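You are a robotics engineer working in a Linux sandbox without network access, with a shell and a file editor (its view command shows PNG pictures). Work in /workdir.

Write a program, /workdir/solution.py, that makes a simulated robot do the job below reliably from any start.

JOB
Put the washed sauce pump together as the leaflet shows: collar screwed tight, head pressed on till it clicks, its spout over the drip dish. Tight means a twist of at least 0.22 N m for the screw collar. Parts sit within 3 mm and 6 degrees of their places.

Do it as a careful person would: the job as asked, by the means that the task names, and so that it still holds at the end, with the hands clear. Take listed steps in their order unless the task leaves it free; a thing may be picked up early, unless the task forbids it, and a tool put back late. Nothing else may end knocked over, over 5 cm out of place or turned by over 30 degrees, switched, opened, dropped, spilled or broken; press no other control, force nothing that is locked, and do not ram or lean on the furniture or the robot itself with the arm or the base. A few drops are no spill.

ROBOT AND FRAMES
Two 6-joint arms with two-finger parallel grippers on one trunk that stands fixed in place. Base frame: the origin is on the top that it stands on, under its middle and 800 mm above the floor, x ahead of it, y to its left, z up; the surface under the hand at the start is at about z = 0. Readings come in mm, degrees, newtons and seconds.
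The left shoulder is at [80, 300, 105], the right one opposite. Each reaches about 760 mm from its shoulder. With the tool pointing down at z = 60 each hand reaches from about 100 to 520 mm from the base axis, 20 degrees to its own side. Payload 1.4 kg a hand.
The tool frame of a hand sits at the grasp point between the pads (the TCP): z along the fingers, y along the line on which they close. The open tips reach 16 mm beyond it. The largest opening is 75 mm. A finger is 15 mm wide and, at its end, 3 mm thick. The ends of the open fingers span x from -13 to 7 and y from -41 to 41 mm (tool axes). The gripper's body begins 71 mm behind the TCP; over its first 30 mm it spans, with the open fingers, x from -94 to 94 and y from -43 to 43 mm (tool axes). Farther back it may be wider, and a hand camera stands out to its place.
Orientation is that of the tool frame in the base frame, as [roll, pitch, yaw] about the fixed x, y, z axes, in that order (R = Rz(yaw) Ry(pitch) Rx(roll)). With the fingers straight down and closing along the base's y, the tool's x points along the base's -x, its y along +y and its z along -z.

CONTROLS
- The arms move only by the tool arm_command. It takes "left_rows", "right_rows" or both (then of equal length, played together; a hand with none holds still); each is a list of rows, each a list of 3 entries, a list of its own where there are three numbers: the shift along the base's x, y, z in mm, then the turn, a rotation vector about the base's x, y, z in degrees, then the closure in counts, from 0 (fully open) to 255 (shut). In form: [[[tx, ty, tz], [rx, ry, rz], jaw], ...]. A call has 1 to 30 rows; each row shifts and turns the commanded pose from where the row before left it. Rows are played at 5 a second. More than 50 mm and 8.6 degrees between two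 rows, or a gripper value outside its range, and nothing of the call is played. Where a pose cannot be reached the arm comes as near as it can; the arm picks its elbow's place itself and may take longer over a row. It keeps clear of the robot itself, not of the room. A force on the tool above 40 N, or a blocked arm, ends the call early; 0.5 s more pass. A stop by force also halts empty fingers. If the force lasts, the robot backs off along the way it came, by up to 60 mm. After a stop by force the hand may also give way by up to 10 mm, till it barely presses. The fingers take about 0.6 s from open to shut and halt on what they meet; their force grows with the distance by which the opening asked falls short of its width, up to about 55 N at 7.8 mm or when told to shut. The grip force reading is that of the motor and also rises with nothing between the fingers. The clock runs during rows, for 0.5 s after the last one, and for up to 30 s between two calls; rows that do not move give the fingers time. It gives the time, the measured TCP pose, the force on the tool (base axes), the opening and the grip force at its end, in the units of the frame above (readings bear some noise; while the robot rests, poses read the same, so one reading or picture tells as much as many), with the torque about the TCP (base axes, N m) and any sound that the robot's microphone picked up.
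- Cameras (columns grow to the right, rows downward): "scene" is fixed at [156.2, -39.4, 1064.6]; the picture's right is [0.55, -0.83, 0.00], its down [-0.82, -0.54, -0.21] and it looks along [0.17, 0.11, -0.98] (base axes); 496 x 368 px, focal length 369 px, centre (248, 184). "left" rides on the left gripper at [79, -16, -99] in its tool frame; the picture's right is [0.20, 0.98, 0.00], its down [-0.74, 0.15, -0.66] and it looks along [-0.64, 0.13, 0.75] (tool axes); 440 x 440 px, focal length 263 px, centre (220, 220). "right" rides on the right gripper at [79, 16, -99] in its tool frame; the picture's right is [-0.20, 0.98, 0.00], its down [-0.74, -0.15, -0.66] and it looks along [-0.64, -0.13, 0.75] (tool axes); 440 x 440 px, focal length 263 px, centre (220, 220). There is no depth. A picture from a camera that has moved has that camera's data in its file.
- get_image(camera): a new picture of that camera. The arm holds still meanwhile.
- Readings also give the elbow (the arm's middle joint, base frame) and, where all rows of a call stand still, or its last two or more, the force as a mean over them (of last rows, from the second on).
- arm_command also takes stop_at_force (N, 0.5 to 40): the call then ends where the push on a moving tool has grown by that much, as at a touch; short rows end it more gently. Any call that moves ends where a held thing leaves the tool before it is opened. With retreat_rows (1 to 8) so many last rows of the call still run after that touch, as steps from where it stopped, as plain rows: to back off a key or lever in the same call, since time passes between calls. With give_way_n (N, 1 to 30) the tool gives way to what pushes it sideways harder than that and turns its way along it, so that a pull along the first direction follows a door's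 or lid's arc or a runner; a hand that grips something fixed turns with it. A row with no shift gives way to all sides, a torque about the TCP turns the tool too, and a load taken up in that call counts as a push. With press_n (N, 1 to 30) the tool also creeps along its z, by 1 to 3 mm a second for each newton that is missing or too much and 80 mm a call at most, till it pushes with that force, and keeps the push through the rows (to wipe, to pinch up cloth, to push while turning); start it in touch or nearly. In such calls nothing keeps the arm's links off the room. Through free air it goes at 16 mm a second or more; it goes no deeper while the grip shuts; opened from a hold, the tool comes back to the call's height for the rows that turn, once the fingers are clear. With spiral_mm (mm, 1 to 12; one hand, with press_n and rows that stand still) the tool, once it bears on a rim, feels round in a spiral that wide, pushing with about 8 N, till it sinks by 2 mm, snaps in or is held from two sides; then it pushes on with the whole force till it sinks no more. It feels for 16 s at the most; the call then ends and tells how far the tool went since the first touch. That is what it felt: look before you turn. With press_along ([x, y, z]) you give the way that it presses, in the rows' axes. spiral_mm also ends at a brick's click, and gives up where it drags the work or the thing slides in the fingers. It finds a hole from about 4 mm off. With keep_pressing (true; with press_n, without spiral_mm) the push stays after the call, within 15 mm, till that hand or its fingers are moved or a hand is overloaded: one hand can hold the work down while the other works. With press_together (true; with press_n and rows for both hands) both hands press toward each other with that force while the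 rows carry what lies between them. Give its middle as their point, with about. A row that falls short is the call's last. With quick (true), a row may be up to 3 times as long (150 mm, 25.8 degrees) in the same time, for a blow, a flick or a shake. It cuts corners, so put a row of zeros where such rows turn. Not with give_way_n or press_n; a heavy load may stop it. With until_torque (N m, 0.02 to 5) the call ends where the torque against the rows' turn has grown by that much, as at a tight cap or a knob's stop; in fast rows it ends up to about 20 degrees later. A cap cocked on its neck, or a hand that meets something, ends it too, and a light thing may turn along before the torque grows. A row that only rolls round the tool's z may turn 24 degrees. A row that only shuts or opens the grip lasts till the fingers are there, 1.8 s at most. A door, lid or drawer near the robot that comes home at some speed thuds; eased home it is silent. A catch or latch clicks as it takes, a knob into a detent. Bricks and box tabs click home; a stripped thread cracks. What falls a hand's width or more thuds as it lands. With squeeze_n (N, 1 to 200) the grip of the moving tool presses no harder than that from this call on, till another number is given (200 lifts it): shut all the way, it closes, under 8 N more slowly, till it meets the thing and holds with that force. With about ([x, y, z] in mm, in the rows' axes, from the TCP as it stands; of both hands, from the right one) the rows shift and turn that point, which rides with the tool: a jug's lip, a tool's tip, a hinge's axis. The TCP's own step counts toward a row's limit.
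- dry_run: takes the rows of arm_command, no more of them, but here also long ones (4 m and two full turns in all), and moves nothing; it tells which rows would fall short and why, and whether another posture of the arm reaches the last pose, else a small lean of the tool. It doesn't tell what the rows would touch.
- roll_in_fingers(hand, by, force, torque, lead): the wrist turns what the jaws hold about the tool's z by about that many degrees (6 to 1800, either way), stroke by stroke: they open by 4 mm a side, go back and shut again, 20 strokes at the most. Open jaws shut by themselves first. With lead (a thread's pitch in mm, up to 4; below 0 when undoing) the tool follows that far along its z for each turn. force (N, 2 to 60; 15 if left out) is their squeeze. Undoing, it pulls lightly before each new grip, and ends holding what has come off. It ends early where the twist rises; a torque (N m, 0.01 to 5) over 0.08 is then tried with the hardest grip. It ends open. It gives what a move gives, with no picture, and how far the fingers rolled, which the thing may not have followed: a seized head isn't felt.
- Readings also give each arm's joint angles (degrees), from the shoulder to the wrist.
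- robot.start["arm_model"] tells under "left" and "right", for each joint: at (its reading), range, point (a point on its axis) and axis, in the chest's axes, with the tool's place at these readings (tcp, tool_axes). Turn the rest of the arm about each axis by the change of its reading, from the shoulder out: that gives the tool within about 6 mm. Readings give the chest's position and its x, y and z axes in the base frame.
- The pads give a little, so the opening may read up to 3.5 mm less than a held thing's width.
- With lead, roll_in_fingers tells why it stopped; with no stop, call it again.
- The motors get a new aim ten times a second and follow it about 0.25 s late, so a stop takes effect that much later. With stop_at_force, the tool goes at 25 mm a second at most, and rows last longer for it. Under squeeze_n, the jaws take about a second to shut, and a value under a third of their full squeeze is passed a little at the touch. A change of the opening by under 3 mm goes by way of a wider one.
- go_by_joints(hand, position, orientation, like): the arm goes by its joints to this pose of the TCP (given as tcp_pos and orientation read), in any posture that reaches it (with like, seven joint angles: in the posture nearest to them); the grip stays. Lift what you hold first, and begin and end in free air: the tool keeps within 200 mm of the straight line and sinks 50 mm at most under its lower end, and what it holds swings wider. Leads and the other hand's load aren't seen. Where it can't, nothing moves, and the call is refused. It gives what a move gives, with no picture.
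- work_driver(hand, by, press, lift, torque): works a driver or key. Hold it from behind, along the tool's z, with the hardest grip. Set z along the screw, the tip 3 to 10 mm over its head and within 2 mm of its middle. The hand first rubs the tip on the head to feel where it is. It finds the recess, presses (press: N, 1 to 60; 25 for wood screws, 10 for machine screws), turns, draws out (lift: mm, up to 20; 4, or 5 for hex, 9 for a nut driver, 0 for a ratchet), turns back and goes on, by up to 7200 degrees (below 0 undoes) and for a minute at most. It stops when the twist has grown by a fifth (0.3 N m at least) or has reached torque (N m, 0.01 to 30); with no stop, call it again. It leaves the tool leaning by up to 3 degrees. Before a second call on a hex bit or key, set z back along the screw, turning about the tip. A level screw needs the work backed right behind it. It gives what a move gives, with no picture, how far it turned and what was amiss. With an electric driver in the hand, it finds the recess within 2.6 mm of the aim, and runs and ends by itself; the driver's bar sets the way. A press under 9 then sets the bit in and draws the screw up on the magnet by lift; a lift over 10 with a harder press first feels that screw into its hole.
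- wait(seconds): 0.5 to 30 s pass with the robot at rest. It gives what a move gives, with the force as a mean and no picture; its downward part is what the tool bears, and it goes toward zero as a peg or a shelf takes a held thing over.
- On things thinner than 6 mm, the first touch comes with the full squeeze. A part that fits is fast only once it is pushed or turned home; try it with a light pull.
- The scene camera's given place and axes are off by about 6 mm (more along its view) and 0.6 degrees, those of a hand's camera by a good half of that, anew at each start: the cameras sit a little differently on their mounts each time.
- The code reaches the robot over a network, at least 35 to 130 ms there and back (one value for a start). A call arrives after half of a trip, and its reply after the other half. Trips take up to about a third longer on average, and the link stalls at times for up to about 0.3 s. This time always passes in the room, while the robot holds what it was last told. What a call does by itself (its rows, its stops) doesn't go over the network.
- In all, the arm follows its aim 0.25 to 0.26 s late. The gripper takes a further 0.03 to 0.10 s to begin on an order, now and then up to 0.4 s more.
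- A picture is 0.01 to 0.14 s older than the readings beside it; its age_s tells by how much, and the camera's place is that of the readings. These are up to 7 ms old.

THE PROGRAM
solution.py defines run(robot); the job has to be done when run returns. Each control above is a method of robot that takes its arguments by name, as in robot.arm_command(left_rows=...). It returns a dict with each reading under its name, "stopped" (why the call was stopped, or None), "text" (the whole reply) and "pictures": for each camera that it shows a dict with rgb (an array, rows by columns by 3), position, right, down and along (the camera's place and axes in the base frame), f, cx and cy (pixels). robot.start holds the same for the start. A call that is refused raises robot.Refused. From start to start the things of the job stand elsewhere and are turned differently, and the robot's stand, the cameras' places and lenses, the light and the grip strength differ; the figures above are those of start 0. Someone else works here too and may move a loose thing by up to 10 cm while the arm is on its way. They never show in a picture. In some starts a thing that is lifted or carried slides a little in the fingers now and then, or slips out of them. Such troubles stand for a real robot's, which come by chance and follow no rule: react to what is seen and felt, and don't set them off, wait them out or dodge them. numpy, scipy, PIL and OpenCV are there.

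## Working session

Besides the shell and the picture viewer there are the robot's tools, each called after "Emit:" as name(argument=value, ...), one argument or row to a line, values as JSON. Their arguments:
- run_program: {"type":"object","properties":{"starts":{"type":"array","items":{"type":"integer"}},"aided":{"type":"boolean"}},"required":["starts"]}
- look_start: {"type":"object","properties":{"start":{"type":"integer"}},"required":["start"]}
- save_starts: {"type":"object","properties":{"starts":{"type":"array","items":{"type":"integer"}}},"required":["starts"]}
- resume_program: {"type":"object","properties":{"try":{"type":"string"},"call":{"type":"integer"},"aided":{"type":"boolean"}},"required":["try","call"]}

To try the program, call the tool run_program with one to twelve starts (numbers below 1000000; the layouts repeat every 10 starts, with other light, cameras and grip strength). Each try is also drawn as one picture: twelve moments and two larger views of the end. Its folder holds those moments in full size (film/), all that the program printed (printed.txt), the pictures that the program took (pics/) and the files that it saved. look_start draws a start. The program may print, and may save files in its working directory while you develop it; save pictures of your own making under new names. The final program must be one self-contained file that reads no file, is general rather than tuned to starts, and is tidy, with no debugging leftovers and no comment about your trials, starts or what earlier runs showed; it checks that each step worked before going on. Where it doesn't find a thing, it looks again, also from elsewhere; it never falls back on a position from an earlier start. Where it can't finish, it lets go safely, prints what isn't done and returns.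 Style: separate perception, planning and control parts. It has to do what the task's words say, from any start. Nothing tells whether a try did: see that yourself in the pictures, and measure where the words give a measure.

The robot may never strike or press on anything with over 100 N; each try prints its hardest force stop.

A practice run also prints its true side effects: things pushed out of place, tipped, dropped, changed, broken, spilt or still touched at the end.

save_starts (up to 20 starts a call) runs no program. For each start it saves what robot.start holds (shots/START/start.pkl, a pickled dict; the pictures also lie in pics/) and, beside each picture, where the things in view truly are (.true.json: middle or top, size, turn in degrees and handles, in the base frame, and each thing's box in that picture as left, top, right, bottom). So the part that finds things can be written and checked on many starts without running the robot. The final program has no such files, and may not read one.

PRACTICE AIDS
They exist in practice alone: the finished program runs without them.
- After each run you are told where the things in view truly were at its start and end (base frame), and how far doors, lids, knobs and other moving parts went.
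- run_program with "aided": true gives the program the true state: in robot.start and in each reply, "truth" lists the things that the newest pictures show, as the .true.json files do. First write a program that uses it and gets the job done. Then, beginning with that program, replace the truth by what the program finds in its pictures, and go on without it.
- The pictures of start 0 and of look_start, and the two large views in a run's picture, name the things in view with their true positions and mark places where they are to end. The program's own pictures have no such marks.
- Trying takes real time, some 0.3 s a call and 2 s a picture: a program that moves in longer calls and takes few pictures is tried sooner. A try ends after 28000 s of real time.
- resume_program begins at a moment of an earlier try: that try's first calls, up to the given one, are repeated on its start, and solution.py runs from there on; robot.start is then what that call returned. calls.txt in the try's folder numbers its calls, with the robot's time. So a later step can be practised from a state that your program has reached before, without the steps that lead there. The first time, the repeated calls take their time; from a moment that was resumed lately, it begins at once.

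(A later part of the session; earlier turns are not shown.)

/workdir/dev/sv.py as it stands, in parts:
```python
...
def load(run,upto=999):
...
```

Emit:
run_program(
  starts=[70,71,72,73,74,75,76,77,78,79],
)

```text
start 70: the program ran to its end; ended at 725 s after 339 calls; force stops 0; side effects: none; picture: runs/023_start70/film.png
truly, at the start (base frame, mm): sauce pump stand middle [314.0, -145.0, 97.0], turned -97.0 degrees; pump lid middle [509.0, 227.0, 68.0], turned 60.0 degrees; pump barrel middle [524.0, -59.0, 63.0], turned -173.0 degrees; return spring middle [398.0, 302.0, 68.0], turned -128.0 degrees; piston middle [470.0, -85.0, 86.0], turned -155.0 degrees; drip dish middle [284.0, 197.0, 64.0], turned 83.0 degrees; screw collar middle [283.0, 19.0, 63.0], turned 178.0 degrees; pump head middle [370.0, 205.0, 80.0], turned 0.0 degrees; bun bottom middle [421.0, -317.0, 28.0]; dial middle [340.0, 400.0, 96.0], turned to 0.0 degrees (shut 0.0, open 355.0); bun bottom middle [318.0, -318.0, 28.0]; kitchen timer middle [340.0, 400.0, 65.0], turned -65.0 degrees; pump drying board middle [392.0, 140.0, 66.0], turned -90.0 degrees; tomato slice middle [445.0, -430.0, 22.0]; tongs middle [557.0, 389.0, 63.0], turned -2.0 degrees; tomato slice middle [310.0, -444.0, 22.0]
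truly, at the end (base frame, mm): sauce pump stand middle [314.0, -146.0, 97.0], turned -97.0 degrees; pump lid middle [346.0, -153.0, 152.0], turned 83.0 degrees; piston middle [346.0, -153.0, 179.0], turned 166.0 degrees; drip dish middle [261.0, -139.0, 65.0], turned 83.0 degrees; screw collar middle [346.0, -153.0, 165.0], turned -168.0 degrees; pump head middle [314.0, -152.0, 217.0], turned -96.0 degrees; tomato slice middle [310.0, -444.0, 22.0]; bun bottom middle [318.0, -318.0, 28.0]; dial middle [340.0, 400.0, 96.0], turned to 0.0 degrees (shut 0.0, open 355.0); bamboo board middle [376.0, -480.0, 10.0], turned -85.0 degrees; lettuce leaf middle [337.0, -546.0, 21.0], its own corners [[312.0, -495.0, 19.0], [286.0, -579.0, 21.0], [377.0, -574.0, 27.0], [376.0, -499.0, 23.0]], 100% lying open; lettuce leaf middle [338.0, -551.0, 25.0], its own corners [[297.0, -515.0, 23.0], [289.0, -568.0, 23.0], [372.0, -599.0, 38.0], [371.0, -513.0, 26.0]], 100% lying open; bun bottom middle [421.0, -317.0, 28.0]; tomato slice middle [445.0, -430.0, 22.0]; kitchen timer middle [340.0, 400.0, 65.0], turned -65.0 degrees; bun top middle [341.0, -663.0, 31.0]
truly, parts that move: dial turns from 0 (shut) to 355 (open) degrees: 0 at the start, 0 to 0 on the way, 0 at the end

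start 71: the program ran to its end; ended at 861 s after 410 calls; force stops 0; side effects: none; picture: runs/023_start71/film.png
truly, at the start (base frame, mm): sauce pump stand middle [233.0, -108.0, 96.0], turned 24.0 degrees; pump lid middle [403.0, 266.0, 69.0], turned 68.0 degrees; pump barrel middle [366.0, -30.0, 92.0], turned -47.0 degrees; return spring middle [255.0, 365.0, 68.0], turned 106.0 degrees; piston middle [427.0, 24.0, 86.0], turned -86.0 degrees; drip dish middle [202.0, 252.0, 64.0], turned -89.0 degrees; screw collar middle [179.0, 85.0, 64.0], turned 17.0 degrees; pump head middle [270.0, 257.0, 80.0], turned 1.0 degrees; bun bottom middle [321.0, -267.0, 28.0]; tomato slice middle [345.0, -380.0, 22.0]; pump drying board middle [293.0, 193.0, 66.0], turned -89.0 degrees; tongs middle [457.0, 439.0, 63.0], turned -2.0 degrees; bun bottom middle [218.0, -268.0, 28.0]; part-fried beef patty middle [597.0, -278.0, 68.0]; bamboo board middle [276.0, -430.0, 10.0], turned -85.0 degrees; drip tray middle [526.0, -451.0, 23.0], slid to 0.0 (shut 0.0, open 85.0)
truly, at the end (base frame, mm): sauce pump stand middle [233.0, -110.0, 96.0], turned 23.0 degrees; pump lid middle [220.0, -83.0, 153.0], turned 22.0 degrees; piston middle [221.0, -85.0, 180.0], turned -53.0 degrees; drip dish middle [253.0, -156.0, 62.0], turned 23.0 degrees; screw collar middle [221.0, -83.0, 165.0], turned 71.0 degrees; pump head middle [234.0, -117.0, 217.0], turned 23.0 degrees; tomato slice middle [210.0, -394.0, 22.0]; bamboo board middle [276.0, -430.0, 10.0], turned -85.0 degrees; tomato slice middle [345.0, -380.0, 22.0]; lettuce leaf middle [238.0, -501.0, 25.0], its own corners [[197.0, -465.0, 23.0], [189.0, -518.0, 23.0], [272.0, -549.0, 38.0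], [271.0, -463.0, 26.0]], 100% lying open; lettuce leaf middle [237.0, -496.0, 21.0], its own corners [[212.0, -445.0, 19.0], [186.0, -529.0, 21.0], [277.0, -524.0, 27.0], [276.0, -449.0, 23.0]], 100% lying open; bun bottom middle [218.0, -268.0, 28.0]; bun bottom middle [321.0, -267.0, 28.0]; dial middle [240.0, 450.0, 96.0], turned to 0.0 degrees (shut 0.0, open 355.0); bun top middle [241.0, -613.0, 31.0]; pump drying board middle [292.0, 194.0, 66.0], turned -90.0 degrees
truly, parts that move: drip tray slides from 0 (shut) to 85 (open) mm: 0 at the start, 0 to 0 on the way, 0 at the end; dial turns from 0 (shut) to 355 (open) degrees: 0 at the start, 0 to 0 on the way, 0 at the end

start 72: the program ran to its end; ended at 753 s after 351 calls; force stops 0; side effects: none; picture: runs/023_start72/film.png
truly, at the start (base frame, mm): sauce pump stand middle [340.0, -124.0, 98.0], turned -128.0 degrees; pump lid middle [410.0, 195.0, 69.0], turned -90.0 degrees; pump barrel middle [517.0, 109.0, 92.0], turned -21.0 degrees; return spring middle [321.0, 75.0, 74.0], turned -168.0 degrees; piston middle [460.0, 85.0, 92.0], turned -33.0 degrees; drip dish middle [244.0, 276.0, 63.0], turned 100.0 degrees; screw collar middle [228.0, 66.0, 64.0], turned 145.0 degrees; pump head middle [320.0, 205.0, 80.0], turned 0.0 degrees; bun bottom middle [371.0, -317.0, 28.0]; tongs middle [507.0, 389.0, 63.0], turned -2.0 degrees; dial middle [290.0, 400.0, 96.0], turned to 0.0 degrees (shut 0.0, open 355.0); kitchen timer middle [290.0, 400.0, 65.0], turned -65.0 degrees; bun bottom middle [268.0, -318.0, 28.0]; tomato slice middle [395.0, -430.0, 22.0]; pump drying board middle [342.0, 140.0, 66.0], turned -90.0 degrees; bamboo board middle [326.0, -480.0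, 10.0], turned -85.0 degrees
truly, at the end (base frame, mm): sauce pump stand middle [340.0, -125.0, 98.0], turned -128.0 degrees; pump lid middle [365.0, -147.0, 153.0], turned -129.0 degrees; piston middle [364.0, -149.0, 180.0], turned -15.0 degrees; drip dish middle [300.0, -92.0, 68.0], turned 52.0 degrees; screw collar middle [365.0, -148.0, 165.0], turned 135.0 degrees; pump head middle [338.0, -131.0, 219.0], turned -128.0 degrees; bun bottom middle [268.0, -318.0, 28.0]; bun bottom middle [371.0, -317.0, 28.0]; bamboo board middle [326.0, -480.0, 10.0], turned -85.0 degrees; dial middle [290.0, 400.0, 96.0], turned to 0.0 degrees (shut 0.0, open 355.0); tomato slice middle [395.0, -430.0, 22.0]; lettuce leaf middle [287.0, -546.0, 21.0], its own corners [[262.0, -495.0, 19.0], [236.0, -579.0, 21.0], [327.0, -574.0, 27.0], [326.0, -499.0, 23.0]], 100% lying open; lettuce leaf middle [288.0, -551.0, 25.0], its own corners [[247.0, -515.0, 23.0], [239.0, -568.0, 23.0], [322.0, -599.0, 38.0], [321.0, -513.0, 26.0]], 100% lying open; kitchen timer middle [290.0, 400.0, 65.0], turned -65.0 degrees; bun top middle [291.0, -663.0, 31.0]; pump drying board middle [342.0, 140.0, 66.0], turned -90.0 degrees
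truly, parts that move: dial turns from 0 (shut) to 355 (open) degrees: 0 at the start, 0 to 0 on the way, 0 at the end; drip tray slides from 0 (shut) to 85 (open) mm: 0 at the start, 0 to 0 on the way, 0 at the end

start 73: the program ran to its end; ended at 827 s after 384 calls; force stops 0; side effects: none; picture: runs/023_start73/film.png
truly, at the start (base frame, mm): sauce pump stand middle [355.0, -119.0, 98.0], turned -25.0 degrees; pump lid middle [456.0, 228.0, 68.0], turned -107.0 degrees; pump barrel middle [433.0, 106.0, 98.0], turned 75.0 degrees; valve ball middle [269.0, 38.0, 61.0], turned 54.0 degrees; return spring middle [269.0, 78.0, 74.0], turned 25.0 degrees; piston middle [494.0, -11.0, 86.0], turned -76.0 degrees; drip dish middle [269.0, 268.0, 64.0], turned 73.0 degrees; screw collar middle [365.0, 118.0, 64.0], turned -2.0 degrees; pump head middle [329.0, 222.0, 80.0], turned -6.0 degrees; bun bottom middle [371.0, -317.0, 28.0]; tongs middle [507.0, 389.0, 63.0], turned -2.0 degrees; dial middle [290.0, 400.0, 96.0], turned to 0.0 degrees (shut 0.0, open 355.0); kitchen timer middle [290.0, 400.0, 65.0], turned -65.0 degrees; bun bottom middle [268.0, -318.0, 28.0]; pump drying board middle [344.0, 155.0, 66.0], turned -96.0 degrees; tomato slice middle [395.0, -430.0, 22.0]
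truly, at the end (base frame, mm): sauce pump stand middle [355.0, -119.0, 98.0], turned -25.0 degrees; pump lid middle [368.0, -91.0, 154.0], turned 155.0 degrees; piston middle [368.0, -92.0, 180.0], turned -71.0 degrees; drip dish middle [333.0, -166.0, 66.0], turned -25.0 degrees; screw collar middle [368.0, -91.0, 166.0], turned 21.0 degrees; pump head middle [354.0, -122.0, 218.0], turned -24.0 degrees; tomato slice middle [260.0, -444.0, 22.0]; bun bottom middle [268.0, -318.0, 28.0]; bamboo board middle [326.0, -480.0, 10.0], turned -85.0 degrees; bun bottom middle [371.0, -317.0, 28.0]; tomato slice middle [395.0, -430.0, 22.0]; lettuce leaf middle [287.0, -546.0, 21.0], its own corners [[262.0, -495.0, 19.0], [236.0, -579.0, 21.0], [327.0, -574.0, 27.0], [326.0, -499.0, 23.0]], 100% lying open; lettuce leaf middle [288.0, -551.0, 25.0], its own corners [[247.0, -515.0, 23.0], [239.0, -568.0, 23.0], [322.0, -599.0, 38.0], [321.0, -513.0, 26.0]], 100% lying open; dial middle [290.0, 400.0, 96.0], turned to 0.0 degrees (shut 0.0, open 355.0); kitchen timer middle [290.0, 400.0, 65.0], turned -65.0 degrees; bun top middle [291.0, -663.0, 31.0]
truly, parts that move: dial turns from 0 (shut) to 355 (open) degrees: 0 at the start, 0 to 0 on the way, 0 at the end; drip tray slides from 0 (shut) to 85 (open) mm: 0 at the start, 0 to 0 on the way, 0 at the end

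start 74: the program ran to its end; ended at 706 s after 328 calls; force stops 0; side effects: none; picture: runs/023_start74/film.png
truly, at the start (base frame, mm): sauce pump stand middle [313.0, -106.0, 98.0], turned 174.0 degrees; pump lid middle [453.0, 203.0, 69.0], turned -92.0 degrees; pump barrel middle [551.0, -20.0, 92.0], turned -71.0 degrees; valve ball middle [378.0, 217.0, 61.0], turned -59.0 degrees; return spring middle [337.0, 128.0, 74.0], turned 172.0 degrees; piston middle [572.0, 33.0, 86.0], turned 144.0 degrees; drip dish middle [266.0, 186.0, 64.0], turned -99.0 degrees; screw collar middle [282.0, 55.0, 64.0], turned 126.0 degrees; pump head middle [312.0, 297.0, 62.0], turned -78.0 degrees; bun bottom middle [421.0, -317.0, 28.0]; dial middle [340.0, 400.0, 96.0], turned to 0.0 degrees (shut 0.0, open 355.0); bun bottom middle [318.0, -318.0, 28.0]; kitchen timer middle [340.0, 400.0, 65.0], turned -65.0 degrees; pump drying board middle [383.0, 150.0, 66.0], turned -92.0 degrees; tomato slice middle [445.0, -430.0, 22.0]; tongs middle [557.0, 389.0, 63.0], turned -2.0 degrees
truly, at the end (base frame, mm): sauce pump stand middle [313.0, -106.0, 98.0], turned 174.0 degrees; pump lid middle [311.0, -139.0, 153.0], turned 173.0 degrees; piston middle [313.0, -139.0, 180.0], turned 82.0 degrees; drip dish middle [318.0, -55.0, 67.0], turned 174.0 degrees; screw collar middle [312.0, -139.0, 166.0], turned 97.0 degrees; pump head middle [318.0, -107.0, 219.0], turned 172.0 degrees; tomato slice middle [310.0, -444.0, 22.0]; bun bottom middle [318.0, -318.0, 28.0]; bamboo board middle [376.0, -480.0, 10.0], turned -85.0 degrees; lettuce leaf middle [337.0, -546.0, 21.0], its own corners [[312.0, -495.0, 19.0], [286.0, -579.0, 21.0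], [377.0, -574.0, 27.0], [376.0, -499.0, 23.0]], 100% lying open; lettuce leaf middle [338.0, -551.0, 25.0], its own corners [[297.0, -515.0, 23.0], [289.0, -568.0, 23.0], [372.0, -599.0, 38.0], [371.0, -513.0, 26.0]], 100% lying open; bun bottom middle [421.0, -317.0, 28.0]; dial middle [340.0, 400.0, 96.0], turned to 0.0 degrees (shut 0.0, open 355.0); tomato slice middle [445.0, -430.0, 22.0]; kitchen timer middle [340.0, 400.0, 65.0], turned -65.0 degrees; bun top middle [341.0, -663.0, 31.0]
truly, parts that move: dial turns from 0 (shut) to 355 (open) degrees: 0 at the start, 0 to 0 on the way, 0 at the end

start 75: the program ran to its end; ended at 926 s after 432 calls; force stops 0; side effects: none; picture: runs/023_start75/film.png
truly, at the start (base frame, mm): sauce pump stand middle [325.0, -211.0, 96.0], turned -27.0 degrees; pump lid middle [410.0, 145.0, 69.0], turned -90.0 degrees; pump barrel middle [496.0, -133.0, 92.0], turned -111.0 degrees; return spring middle [354.0, 255.0, 68.0], turned 176.0 degrees; piston middle [509.0, -68.0, 86.0], turned 45.0 degrees; drip dish middle [271.0, 264.0, 58.0], turned 4.0 degrees; screw collar middle [232.0, 60.0, 64.0], turned -91.0 degrees; pump head middle [283.0, 149.0, 68.0], turned 100.0 degrees; bun bottom middle [371.0, -367.0, 28.0]; dial middle [290.0, 350.0, 96.0], turned to 0.0 degrees (shut 0.0, open 355.0); tongs middle [507.0, 339.0, 63.0], turned -2.0 degrees; kitchen timer middle [290.0, 350.0, 65.0], turned -65.0 degrees; bun bottom middle [268.0, -368.0, 28.0]; tomato slice middle [395.0, -480.0, 22.0]; pump drying board middle [342.0, 90.0, 66.0], turned -90.0 degrees; tomato slice middle [260.0, -494.0, 22.0]
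truly, at the end (base frame, mm): sauce pump stand middle [325.0, -212.0, 96.0], turned -27.0 degrees; pump lid middle [340.0, -187.0, 153.0], turned 152.0 degrees; piston middle [339.0, -190.0, 180.0], turned 76.0 degrees; drip dish middle [301.0, -257.0, 62.0], turned -28.0 degrees; screw collar middle [340.0, -188.0, 166.0], turned -101.0 degrees; pump head middle [325.0, -223.0, 215.0], turned -26.0 degrees; bun bottom middle [268.0, -368.0, 28.0]; tomato slice middle [260.0, -494.0, 22.0]; bun bottom middle [371.0, -367.0, 28.0]; dial middle [290.0, 350.0, 96.0], turned to 0.0 degrees (shut 0.0, open 355.0); tomato slice middle [395.0, -480.0, 22.0]; bamboo board middle [326.0, -530.0, 10.0], turned -85.0 degrees; kitchen timer middle [290.0, 350.0, 65.0], turned -65.0 degrees; lettuce leaf middle [287.0, -596.0, 21.0], its own corners [[262.0, -545.0, 19.0], [236.0, -629.0, 21.0], [327.0, -624.0, 27.0], [326.0, -549.0, 23.0]], 100% lying open; lettuce leaf middle [288.0, -601.0, 25.0], its own corners [[247.0, -565.0, 23.0], [239.0, -618.0, 23.0], [322.0, -649.0, 38.0], [321.0, -563.0, 26.0]], 100% lying open; tongs middle [507.0, 339.0, 63.0], turned -2.0 degrees
truly, parts that move: dial turns from 0 (shut) to 355 (open) degrees: 0 at the start, 0 to 0 on the way, 0 at the end; drip tray slides from 0 (shut) to 85 (open) mm: 0 at the start, 0 to 0 on the way, 0 at the end

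start 76: the program ran to its end; ended at 811 s after 381 calls; force stops 0; side effects: none; picture: runs/023_start76/film.png
truly, at the start (base frame, mm): sauce pump stand middle [252.0, -130.0, 98.0], turned -90.0 degrees; pump lid middle [360.0, 145.0, 69.0], turned -90.0 degrees; pump barrel middle [437.0, -91.0, 92.0], turned 108.0 degrees; return spring middle [184.0, 97.0, 74.0], turned -106.0 degrees; piston middle [475.0, 17.0, 86.0], turned 68.0 degrees; drip dish middle [199.0, 231.0, 62.0], turned -12.0 degrees; screw collar middle [204.0, 15.0, 64.0], turned -90.0 degrees; pump head middle [270.0, 155.0, 80.0], turned 0.0 degrees; tongs middle [457.0, 339.0, 63.0], turned -2.0 degrees; bun bottom middle [321.0, -367.0, 28.0]; dial middle [240.0, 350.0, 96.0], turned to 0.0 degrees (shut 0.0, open 355.0); kitchen timer middle [240.0, 350.0, 65.0], turned -65.0 degrees; bun bottom middle [218.0, -368.0, 28.0]; tomato slice middle [345.0, -480.0, 22.0]; part-fried beef patty middle [597.0, -378.0, 68.0]; pump drying board middle [292.0, 90.0, 66.0], turned -90.0 degrees
truly, at the end (base frame, mm): sauce pump stand middle [251.0, -130.0, 98.0], turned -90.0 degrees; pump lid middle [284.0, -130.0, 154.0], turned -90.0 degrees; piston middle [282.0, -131.0, 181.0], turned 57.0 degrees; drip dish middle [200.0, -130.0, 66.0], turned 91.0 degrees; screw collar middle [284.0, -130.0, 166.0], turned -103.0 degrees; pump head middle [247.0, -133.0, 217.0], turned -89.0 degrees; bun bottom middle [218.0, -368.0, 28.0]; bun bottom middle [321.0, -367.0, 28.0]; tomato slice middle [210.0, -494.0, 22.0]; tomato slice middle [345.0, -480.0, 22.0]; dial middle [240.0, 350.0, 96.0], turned to 0.0 degrees (shut 0.0, open 355.0); bamboo board middle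 [276.0, -530.0, 10.0], turned -85.0 degrees; kitchen timer middle [240.0, 350.0, 65.0], turned -65.0 degrees; lettuce leaf middle [237.0, -596.0, 21.0], its own corners [[212.0, -545.0, 19.0], [186.0, -629.0, 21.0], [277.0, -624.0, 27.0], [276.0, -549.0, 23.0]], 100% lying open; lettuce leaf middle [238.0, -601.0, 25.0], its own corners [[197.0, -565.0, 23.0], [189.0, -618.0, 23.0], [272.0, -649.0, 38.0], [271.0, -563.0, 26.0]], 100% lying open; tongs middle [457.0, 339.0, 63.0], turned -2.0 degrees
truly, parts that move: dial turns from 0 (shut) to 355 (open) degrees: 0 at the start, 0 to 0 on the way, 0 at the end; drip tray slides from 0 (shut) to 85 (open) mm: 0 at the start, 0 to 0 on the way, 0 at the end

start 77: the program ran to its end; ended at 726 s after 342 calls; force stops 0; side effects: none; picture: runs/023_start77/film.png
truly, at the start (base frame, mm): sauce pump stand middle [340.0, -168.0, 98.0], turned -142.0 degrees; pump lid middle [408.0, 141.0, 69.0], turned -90.0 degrees; pump barrel middle [461.0, -13.0, 98.0], turned 67.0 degrees; piston middle [523.0, 143.0, 86.0], turned 1.0 degrees; drip dish middle [244.0, 232.0, 61.0], turned 8.0 degrees; screw collar middle [241.0, 106.0, 64.0], turned 162.0 degrees; pump head middle [318.0, 151.0, 80.0], turned 0.0 degrees; bun bottom middle [371.0, -367.0, 28.0]; dial middle [290.0, 350.0, 96.0], turned to 0.0 degrees (shut 0.0, open 355.0); tongs middle [507.0, 339.0, 63.0], turned -2.0 degrees; kitchen timer middle [290.0, 350.0, 65.0], turned -65.0 degrees; bun bottom middle [268.0, -368.0, 28.0]; tomato slice middle [395.0, -480.0, 22.0]; pump drying board middle [340.0, 86.0, 66.0], turned -90.0 degrees; bamboo board middle [326.0, -530.0, 10.0], turned -85.0 degrees; part-fried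 beef patty middle [647.0, -378.0, 68.0]
truly, at the end (base frame, mm): sauce pump stand middle [339.0, -169.0, 98.0], turned -142.0 degrees; pump lid middle [358.0, -196.0, 153.0], turned -142.0 degrees; piston middle [357.0, -199.0, 180.0], turned -48.0 degrees; drip dish middle [308.0, -128.0, 68.0], turned 38.0 degrees; screw collar middle [358.0, -197.0, 165.0], turned 158.0 degrees; pump head middle [336.0, -174.0, 218.0], turned -142.0 degrees; bun bottom middle [268.0, -368.0, 28.0]; tomato slice middle [260.0, -494.0, 22.0]; dial middle [290.0, 350.0, 96.0], turned to 0.0 degrees (shut 0.0, open 355.0); bun bottom middle [371.0, -367.0, 28.0]; tomato slice middle [395.0, -480.0, 22.0]; kitchen timer middle [290.0, 350.0, 65.0], turned -65.0 degrees; bamboo board middle [326.0, -530.0, 10.0], turned -85.0 degrees; lettuce leaf middle [287.0, -596.0, 21.0], its own corners [[262.0, -545.0, 19.0], [236.0, -629.0, 21.0], [327.0, -624.0, 27.0], [326.0, -549.0, 23.0]], 100% lying open; lettuce leaf middle [288.0, -601.0, 25.0], its own corners [[247.0, -565.0, 23.0], [239.0, -618.0, 23.0], [322.0, -649.0, 38.0], [321.0, -563.0, 26.0]], 100% lying open; tongs middle [507.0, 339.0, 63.0], turned -2.0 degrees
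truly, parts that move: dial turns from 0 (shut) to 355 (open) degrees: 0 at the start, 0 to 0 on the way, 0 at the end; drip tray slides from 0 (shut) to 85 (open) mm: 0 at the start, 0 to 0 on the way, 0 at the end

start 78: the program ran to its end; ended at 741 s after 332 calls; force stops 0; side effects: none; picture: runs/023_start78/film.png
truly, at the start (base frame, mm): sauce pump stand middle [255.0, -137.0, 98.0], turned -88.0 degrees; pump lid middle [377.0, 163.0, 69.0], turned -151.0 degrees; pump barrel middle [438.0, -104.0, 92.0], turned 124.0 degrees; return spring middle [265.0, 278.0, 68.0], turned 178.0 degrees; piston middle [458.0, -32.0, 86.0], turned 66.0 degrees; drip dish middle [202.0, 150.0, 64.0], turned -90.0 degrees; screw collar middle [194.0, 254.0, 58.0], turned 56.0 degrees; pump head middle [270.0, 155.0, 80.0], turned 0.0 degrees; tongs middle [457.0, 339.0, 63.0], turned -2.0 degrees; bun bottom middle [321.0, -367.0, 28.0]; dial middle [240.0, 350.0, 96.0], turned to 0.0 degrees (shut 0.0, open 355.0); kitchen timer middle [240.0, 350.0, 65.0], turned -65.0 degrees; tomato slice middle [345.0, -480.0, 22.0]; part-fried beef patty middle [597.0, -378.0, 68.0]; pump drying board middle [292.0, 90.0, 66.0], turned -90.0 degrees; bamboo board middle [276.0, -530.0, 10.0], turned -85.0 degrees
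truly, at the end (base frame, mm): sauce pump stand middle [255.0, -137.0, 98.0], turned -88.0 degrees; pump lid middle [287.0, -136.0, 154.0], turned -89.0 degrees; piston middle [287.0, -137.0, 180.0], turned 39.0 degrees; drip dish middle [203.0, -138.0, 66.0], turned -88.0 degrees; screw collar middle [287.0, -136.0, 166.0], turned -42.0 degrees; pump head middle [253.0, -138.0, 217.0], turned -89.0 degrees; bun bottom middle [218.0, -368.0, 28.0]; bun bottom middle [321.0, -367.0, 28.0]; dial middle [240.0, 350.0, 96.0], turned to 0.0 degrees (shut 0.0, open 355.0); tomato slice middle [210.0, -494.0, 22.0]; tomato slice middle [345.0, -480.0, 22.0]; bamboo board middle [276.0, -530.0, 10.0], turned -85.0 degrees; kitchen timer middle [240.0, 350.0, 65.0], turned -65.0 degrees; lettuce leaf middle [237.0, -596.0, 21.0], its own corners [[212.0, -545.0, 19.0], [186.0, -629.0, 21.0], [277.0, -624.0, 27.0], [276.0, -549.0, 23.0]], 100% lying open; lettuce leaf middle [238.0, -601.0, 25.0], its own corners [[197.0, -565.0, 23.0], [189.0, -618.0, 23.0], [272.0, -649.0, 38.0], [271.0, -563.0, 26.0]], 100% lying open; tongs middle [457.0, 339.0, 63.0], turned -2.0 degrees
truly, parts that move: dial turns from 0 (shut) to 355 (open) degrees: 0 at the start, 0 to 0 on the way, 0 at the end; drip tray slides from 0 (shut) to 85 (open) mm: 0 at the start, 0 to 0 on the way, 0 at the end

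start 79: the program ran to its end; ended at 760 s after 362 calls; force stops 0; side effects: none; picture: runs/023_start79/film.png
truly, at the start (base frame, mm): sauce pump stand middle [232.0, -123.0, 98.0], turned -94.0 degrees; pump lid middle [360.0, 145.0, 69.0], turned -90.0 degrees; pump barrel middle [416.0, -14.0, 98.0], turned 42.0 degrees; return spring middle [256.0, 67.0, 74.0], turned 153.0 degrees; piston middle [342.0, 43.0, 92.0], turned 129.0 degrees; drip dish middle [205.0, 188.0, 64.0], turned -91.0 degrees; screw collar middle [171.0, 13.0, 64.0], turned -48.0 degrees; pump head middle [270.0, 155.0, 80.0], turned 0.0 degrees; tongs middle [457.0, 339.0, 63.0], turned -2.0 degrees; bun bottom middle [321.0, -367.0, 28.0]; dial middle [240.0, 350.0, 96.0], turned to 0.0 degrees (shut 0.0, open 355.0); kitchen timer middle [240.0, 350.0, 65.0], turned -65.0 degrees; tomato slice middle [345.0, -480.0, 22.0]; bun bottom middle [218.0, -368.0, 28.0]; part-fried beef patty middle [597.0, -378.0, 68.0]; pump drying board middle [292.0, 90.0, 66.0], turned -90.0 degrees
truly, at the end (base frame, mm): sauce pump stand middle [232.0, -123.0, 98.0], turned -94.0 degrees; pump lid middle [263.0, -125.0, 154.0], turned -95.0 degrees; piston middle [263.0, -125.0, 180.0], turned 165.0 degrees; drip dish middle [180.0, -118.0, 66.0], turned 86.0 degrees; screw collar middle [263.0, -125.0, 166.0], turned -35.0 degrees; pump head middle [230.0, -122.0, 219.0], turned -96.0 degrees; bun bottom middle [218.0, -368.0, 28.0]; bun bottom middle [321.0, -367.0, 28.0]; dial middle [240.0, 350.0, 96.0], turned to 0.0 degrees (shut 0.0, open 355.0); tomato slice middle [210.0, -494.0, 22.0]; tomato slice middle [345.0, -480.0, 22.0]; bamboo board middle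 [276.0, -530.0, 10.0], turned -85.0 degrees; kitchen timer middle [240.0, 350.0, 65.0], turned -65.0 degrees; lettuce leaf middle [237.0, -596.0, 21.0], its own corners [[212.0, -545.0, 19.0], [186.0, -629.0, 21.0], [277.0, -624.0, 27.0], [276.0, -549.0, 23.0]], 100% lying open; lettuce leaf middle [238.0, -601.0, 25.0], its own corners [[197.0, -565.0, 23.0], [189.0, -618.0, 23.0], [272.0, -649.0, 38.0], [271.0, -563.0, 26.0]], 100% lying open; tongs middle [457.0, 339.0, 63.0], turned -2.0 degrees
truly, parts that move: dial turns from 0 (shut) to 355 (open) degrees: 0 at the start, 0 to 0 on the way, 0 at the end; drip tray slides from 0 (shut) to 85 (open) mm: 0 at the start, 0 to 0 on the way, 0 at the end
```

```bash
cd /workdir; for s in 70 71 72 73 74 75 76 77 78 79; do echo -n "$s: "; cat runs/023_start$s/printed.txt | head -3; echo; done; cat dev/ends.py; ls runs/023_start70 runs/023_start70/film
```

```text
70: 
71: 
72: 
73: 
74: 
75: 
76: 
77: 
78: 
79: 
"""ends.py: reads 'start stand(x y z yaw) lid piston dish collar head' lines and prints offsets in the stand's frame."""
import sys,numpy as np
for l in sys.stdin:
    v=[float(x) for x in l.split()];s,(st,lid,dish,col,head)=v[0],np.reshape(v[1:],(5,4));a=np.radians(st[3]);R=np.array([[np.cos(a),-np.sin(a),0],[np.sin(a),np.cos(a),0],[0,0,1]])
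    f=lambda p,q,o:np.round((p[:3]-q[:3])@R-o,1)
    print(int(s),'lid',f(lid,st,(0,32,56)),'dish',f(dish,st,(0,-52.4,-32)),'collar',f(col,lid,(0,0,12)),'head',f(head,lid,(0,-33.5,65)),'turn',(head[3]-st[3]+180)%360-180)
runs/023_start70:
calls.txt
film
film.png
pics
printed.txt
solution.py

runs/023_start70/film:
00_0s.png
01_26s.png
02_62s.png
03_131s.png
04_148s.png
05_185s.png
06_236s.png
07_295s.png
08_371s.png
09_490s.png
10_607s.png
11_725s.png
```

View /workdir/runs/023_start75/film.png

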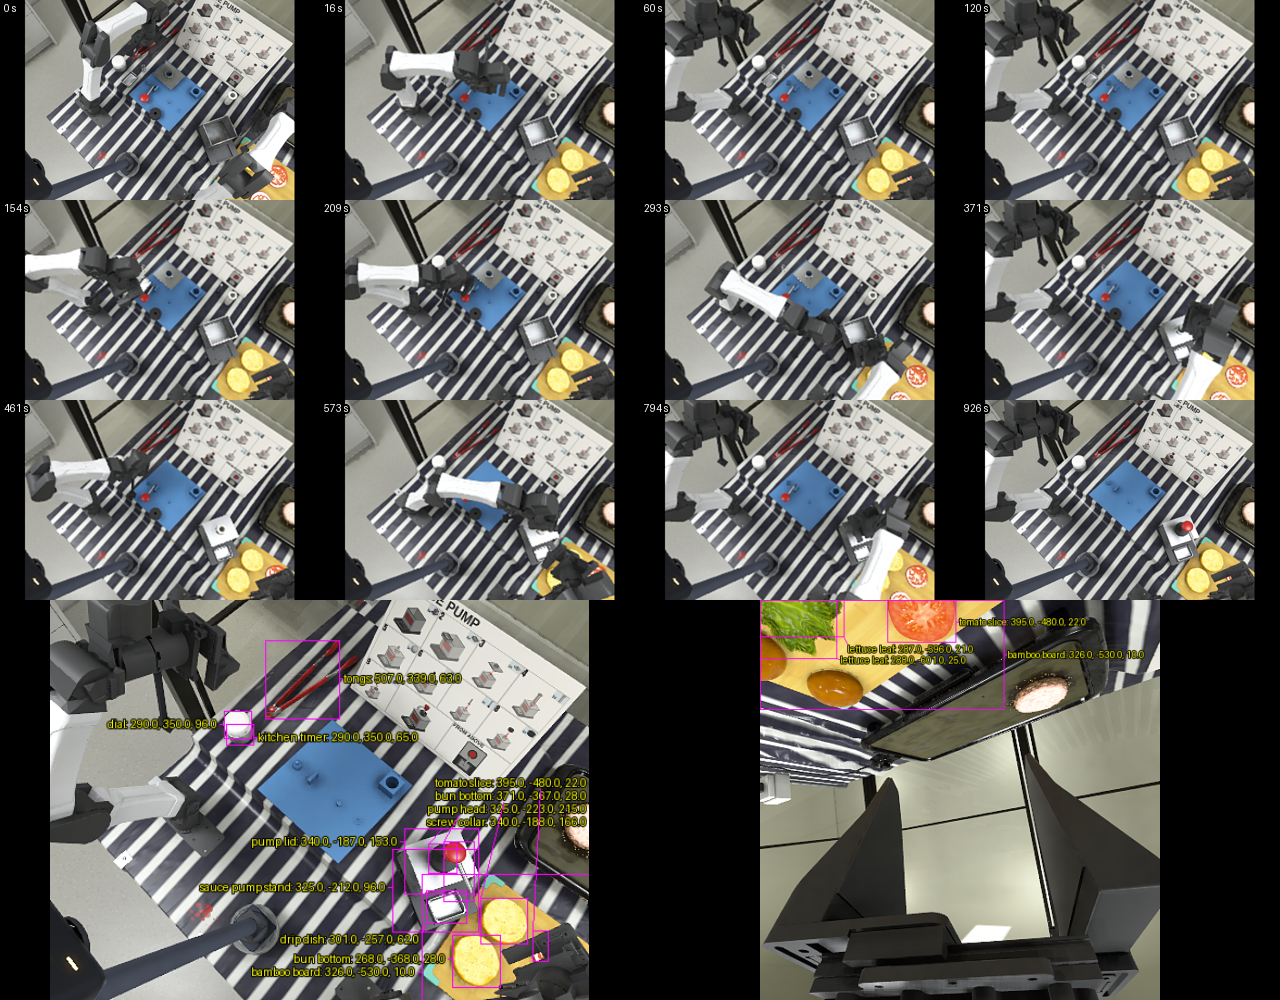

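```bash
cd /workdir && python dev/ends.py <<E
70 314 -146 97 -97  346 -153 152 83  261 -139 65 83  346 -153 165 0  314 -152 217 -96
71 233 -110 96 23  220 -83 153 22  253 -156 62 23  221 -83 165 0  234 -117 217 23
72 340 -125 98 -128  365 -147 153 0  300 -92 68 0  365 -148 165 0  338 -131 219 -128
73 355 -119 98 -25  368 -91 154 0  333 -166 66 0  368 -91 166 0  354 -122 218 -24
74 313 -106 98 174  311 -139 153 0  318 -55 67 0  312 -139 166 0  318 -107 219 172
75 325 -212 96 -27  340 -187 153 0  301 -257 62 0  340 -188 166 0  325 -223 215 -26
76 251 -130 98 -90  284 -130 154 0  200 -130 66 0  284 -130 166 0  247 -133 217 -89
77 339 -169 98 -142  358 -196 153 0  308 -128 68 0  358 -197 165 0  336 -174 218 -142
78 255 -137 98 -88  287 -136 154 0  203 -138 66 0  287 -136 166 0  253 -138 217 -89
79 232 -123 98 -94  263 -125 154 0  180 -118 66 0  263 -125 166 0  230 -122 219 -96
E
head -30 runs/023_start75/calls.txt; for s in 70 71 72 73 74 75 76 77 78 79; do echo -n "$s "; grep -c -i "snap" runs/023_start$s/calls.txt; done
```

```text
70 lid [ 3.   0.6 -1. ] dish [-0.5 -1.1  0. ] collar [0. 0. 1.] head [2.9 1.6 0. ] turn 1.0
71 lid [-1.4 -2.1  1. ] dish [ 0.4  2.2 -2. ] collar [ 0.9 -0.4  0. ] head [-0.4 -3.3 -1. ] turn 0.0
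72 lid [ 1.9  1.2 -1. ] dish [-1.4  0.6  2. ] collar [0.8 0.6 0. ] head [4.  2.4 1. ] turn 0.0
73 lid [-0.1 -1.1  0. ] dish [-0.1  0.5  0. ] collar [0. 0. 0.] head [ 0.4 -0.5 -1. ] turn 1.0
74 lid [-1.5  1.  -1. ] dish [0.4 1.2 1. ] collar [-1.  -0.1  1. ] head [-3.6  0.9  1. ] turn -2.0
75 lid [ 2.  -2.9  1. ] dish [-1.   1.4 -2. ] collar [ 0.5 -0.9  1. ] head [ 3.  -5.4 -3. ] turn 1.0
76 lid [0. 1. 0.] dish [-0.   1.4  0. ] collar [0. 0. 0.] head [ 3.  -3.5 -2. ] turn 1.0
77 lid [ 1.7  1.  -1. ] dish [-0.8  1.   2. ] collar [0.6 0.8 0. ] head [3.8 2.6 0. ] turn 0.0
78 lid [0.1 0.  0. ] dish [-0.8  0.4  0. ] collar [0. 0. 0.] head [ 0.8 -0.5 -2. ] turn -1.0
79 lid [-0.2 -0.9  0. ] dish [-1.4  0.2  0. ] collar [0. 0. 0.] head [-0.7  0.4  0. ] turn -2.0
1 5.1 s arm_command
2 10.4 s arm_command
3 10.4 s get_image
4 16.0 s arm_command
5 16.1 s get_image
6 22.8 s arm_command
7 25.3 s arm_command
8 25.4 s get_image
9 32.0 s arm_command
10 34.4 s arm_command
11 34.5 s get_image
12 36.5 s arm_command
13 36.5 s get_image
14 39.1 s arm_command
15 39.2 s get_image
16 42.2 s arm_command
17 42.2 s get_image
18 45.4 s arm_command
19 45.5 s get_image
20 50.3 s arm_command
21 50.3 s get_image
22 53.7 s arm_command
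23 53.8 s get_image
24 56.2 s arm_command
25 56.2 s get_image
26 60.4 s arm_command
27 63.0 s arm_command
28 63.1 s get_image
29 66.2 s arm_command
30 66.3 s get_image
70 0
71 0
72 0
73 0
74 0
75 0
76 0
77 0
78 0
79 0
```

```bash
cd /workdir && cat dev/pv.py; ls runs/023_start75/pics | tail -8; cat dev/src/10_base.py | head -150
```

```text
"""pv.py RUN cols scale x0,y0,x1,y1 n...: crops of a plain run's pictures."""
import cv2,glob,sys
from mont import mont
run,cols,k,box=sys.argv[1],int(sys.argv[2]),float(sys.argv[3]),eval(sys.argv[4]);I=[];L=[]
for n in sys.argv[5:]:
    f=glob.glob(f'/workdir/runs/{run}/pics/{int(n):03d}_*.png')[0];im=cv2.imread(f)[box[1]:box[3],box[0]:box[2]]
    I.append(cv2.resize(im,None,fx=k,fy=k,interpolation=cv2.INTER_CUBIC));L.append(f.split('/')[-1][:5])
mont(I,cols,'/workdir/dev/v/a.png',1,L)
470_left.json
470_left.png
473_right.json
473_right.png
474_left.json
474_left.png
477_right.json
477_right.png
"""Puts the sauce pump together: dish, lid, barrel, ball, spring, piston, collar, head.

Lengths are in mm and angles in radians, unless a name or a comment says degrees.
"""
import copy
from contextlib import suppress
from dataclasses import dataclass
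from functools import cached_property, lru_cache

import cv2
import numpy as np
from scipy.interpolate import interp1d
from scipy.sparse.csgraph import dijkstra
from scipy.spatial import ConvexHull
from scipy.spatial.distance import cdist
from scipy.spatial.transform import Rotation

cv2.setNumThreads(1)
rad, norm = np.radians, np.linalg.norm
UP = np.array([0.0, 0.0, 1.0])
HANDS = ("left", "right")


class Trouble(Exception):
    """A step did not work out."""


# =====================================================================================
# Geometry
# =====================================================================================

def spin(axis, angle):
    """Rotation matrices about the x (0), y (1) or z (2) axis."""
    angle = np.asarray(angle, float)
    i, j = (axis + 1) % 3, (axis + 2) % 3
    R = np.zeros(angle.shape + (3, 3))
    R[..., axis, axis] = 1
    R[..., i, i] = R[..., j, j] = np.cos(angle)
    R[..., j, i] = np.sin(angle)
    R[..., i, j] = -R[..., j, i]
    return R


def exp(vector):
    return Rotation.from_rotvec(vector).as_matrix()


def log(R):
    return Rotation.from_matrix(R).as_rotvec()


def unit(v):
    return v / np.maximum(norm(v, axis=-1, keepdims=True), 1e-9)


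def skew(v):
    return np.array([[0, -v[2], v[1]], [v[2], 0, -v[0]], [-v[1], v[0], 0]])


def wrap(angle, period=2 * np.pi):
    return (angle + period / 2) % period - period / 2


def swing(a, b):
    """The shortest rotation that takes direction a to direction b."""
    axis = np.cross(a, b)
    return exp(unit(axis) * np.arctan2(norm(axis), a @ b))


class Pose:
    """A rigid motion, or an array of them."""

    def __init__(self, p=(0, 0, 0), R=np.eye(3)):
        self.p, self.R = np.asarray(p, float), np.asarray(R, float)

    def __matmul__(self, other):
        return Pose(self.p + (self.R @ other.p[..., None])[..., 0], self.R @ other.R)

    def __getitem__(self, i):
        return Pose(self.p[i], self.R[i])

    def __call__(self, points):
        points = np.asarray(points, float)
        return points @ np.swapaxes(self.R, -1, -2) + (self.p[..., None, :] if points.ndim > 1 else self.p)

    def local(self, points):
        return (points - self.p) @ self.R

    def inv(self):
        back = np.swapaxes(self.R, -1, -2)
        return Pose(-(back @ self.p[..., None])[..., 0], back)

    def moved(self, shift):
        return Pose(self.p + shift, self.R)

    def nudged(self, twist):
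        return Pose(self.p + twist[:3], exp(twist[3:]) @ self.R)

    def twist_from(self, other):
        return np.r_[self.p - other.p, log(self.R @ other.R.T)]

    @property
    def axis(self):
        return self.R[..., 2]

    @property
    def yaw(self):
        return np.arctan2(self.R[1, 0], self.R[0, 0])


def standing(x, y, z, yaw=0.0):
    return Pose((x, y, z), spin(2, yaw))


def carry_twist(arm):
    """Turns a twist about one point into the same twist about a point `arm` away."""
    A = np.eye(6)
    A[:3, 3:] = -skew(arm)
    return A


def spread(shift, turn_degrees):
    """Covariance of a pose, from standard deviations along and about the axes."""
    return np.diag(np.r_[np.ones(3) * shift, np.ones(3) * rad(turn_degrees)] ** 2)


# =====================================================================================
# The arms: joints count from an upright upper arm, right-handed about z, y, y, y, z, x
# =====================================================================================

ARM_BASE = {"left": np.array([60.0, 300, 105]), "right": np.array([60.0, -300, 105])}
JOINT_AXES = (2, 1, 1, 1, 2, 0)
LINKS = np.array([[20, 0, 0], [0, 0, 264], [245, 0, 60], [74, 0, 0], [0, 0, 0], [166.25, 0, -44]])
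JOINT_LOW = rad([-148, -88, -66, -88, -88, -118])
JOINT_HIGH = rad([148, 118, 85, 88, 88, 118])
FULL_OPENING = 75.0


def camera_mount(hand):
    side = 1 if hand == "left" else -1
    right, along = unit(np.array([[0.203 * side, 0.979, 0], [-0.642, 0.133 * side, 0.755]]))
    down = unit(np.cross(along, right))
    return Pose((79, -16 * side, -99), np.c_[np.cross(down, along), down, along])


MOUNT = {hand: camera_mount(hand) for hand in HANDS}


def chain(hand, q, links=LINKS):
    """The joints' points and axes, and the pose of the tool."""
```

```bash
cd /workdir && python - <<'E'
import json,glob
f=sorted(glob.glob('shots/6/pics/*scene*.true.json'))[0]
d=json.load(open(f))
for t in (d if isinstance(d,list) else d.get('things',d)):
    if any(k in str(t)[:60] for k in ('pump','piston','collar')): print(t)
E
cat dev/util.py | head -60; tail -3 runs/023_start76/calls.txt; ls runs/023_start76/pics | tail -6
```

```text
{'name': 'sauce pump stand', 'centre': [252.0, -130.0, 98.0], 'size': [124.0, 167.0, 100.0], 'yaw': -90.0, 'tilt': 0, 'foot_top_z': [48.0, 148.0], 'box': [260, 233, 369, 335]}
{'name': 'pump lid', 'centre': [360.0, 145.0, 69.0], 'size': [116.0, 96.0, 29.0], 'yaw': -90.0, 'tilt': 0, 'foot_top_z': [54.0, 83.0], 'box': [252, 119, 318, 182]}
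{'name': 'pump barrel', 'centre': [437.0, -91.0, 92.0], 'size': [37.0, 37.0, 88.0], 'yaw': 108.0, 'tilt': 0, 'foot_top_z': [48.0, 136.0], 'box': [368, 204, 395, 231]}
{'name': 'piston', 'centre': [475.0, 17.0, 86.0], 'size': [20.0, 20.0, 75.0], 'yaw': 68.0, 'tilt': 0, 'foot_top_z': [48.0, 123.0], 'box': [356, 160, 370, 179]}
{'name': 'screw collar', 'centre': [204.0, 15.0, 64.0], 'size': [52.0, 52.0, 20.0], 'yaw': -90.0, 'tilt': 0, 'foot_top_z': [54.0, 74.0], 'box': [240, 222, 266, 249]}
{'name': 'pump head', 'centre': [270.0, 155.0, 80.0], 'size': [39.0, 106.0, 33.0], 'yaw': 0.0, 'tilt': 1, 'foot_top_z': [63.0, 97.0], 'box': [230, 140, 261, 185]}
{'name': 'pump drying board', 'centre': [292.0, 90.0, 66.0], 'size': [250.0, 250.0, 36.0], 'yaw': -90.0, 'tilt': 0, 'foot_top_z': [48.0, 84.0], 'box': [192, 116, 352, 266]}
TN={'pump drying board':'board','sauce pump stand':'stand','drip dish':'dish','pump lid':'lid','pump barrel':'barrel','valve ball':'ball','return spring':'spring','piston':'piston','screw collar':'collar','pump head':'head'}
def truth_pose(x):
    n=TN[x['name']];R=spin(2,rad(x['yaw']));c=np.array(x['centre'],float)
    off=np.array([0,33.5 if n=='head' else 0,-x['size'][2]/2])
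    if n=='ball':R=np.eye(3)
    return Pose(c+R@off,R)
def given_camera(p):
    u,_,w=np.linalg.svd(np.c_[p['right'],p['down'],p['along']]);return Pose(p['position'],u@w)
def overlay(pic,B,seen=None,k=2,gamma=.7):
    im=cv2.resize((255*(pic.rgb[...,::-1]/255)**gamma).astype(np.uint8),None,fx=k,fy=k,interpolation=cv2.INTER_CUBIC)
    cam=B.pose(pic.camera+' camera')
    def dots(o,col):
        if len(o):
            for p in o.place(np.zeros(6))[0]: cv2.circle(im,tuple(int(v) for v in((p+.5)*k-.5)*16),13,col,-1,cv2.LINE_AA,4)
    for n in B.things():
        s=(seen or {}).get(n)
        dots(Outline(pic,cam,SHAPES[n],B.pose(n),B.blockers(pic.camera,n)),(0,255,0) if s else (0,0,255) if s is False else (0,200,255))
    if pic.camera in HANDS: dots(Outline(pic,cam,finger_outline(B.gaps[pic.camera]),B.pose(pic.camera),[]),(255,255,0))
    return im
379 806.6 s arm_command
380 806.7 s get_image
381 810.6 s arm_command
421_right.json
421_right.png
422_left.json
422_left.png
425_right.json
425_right.png
```

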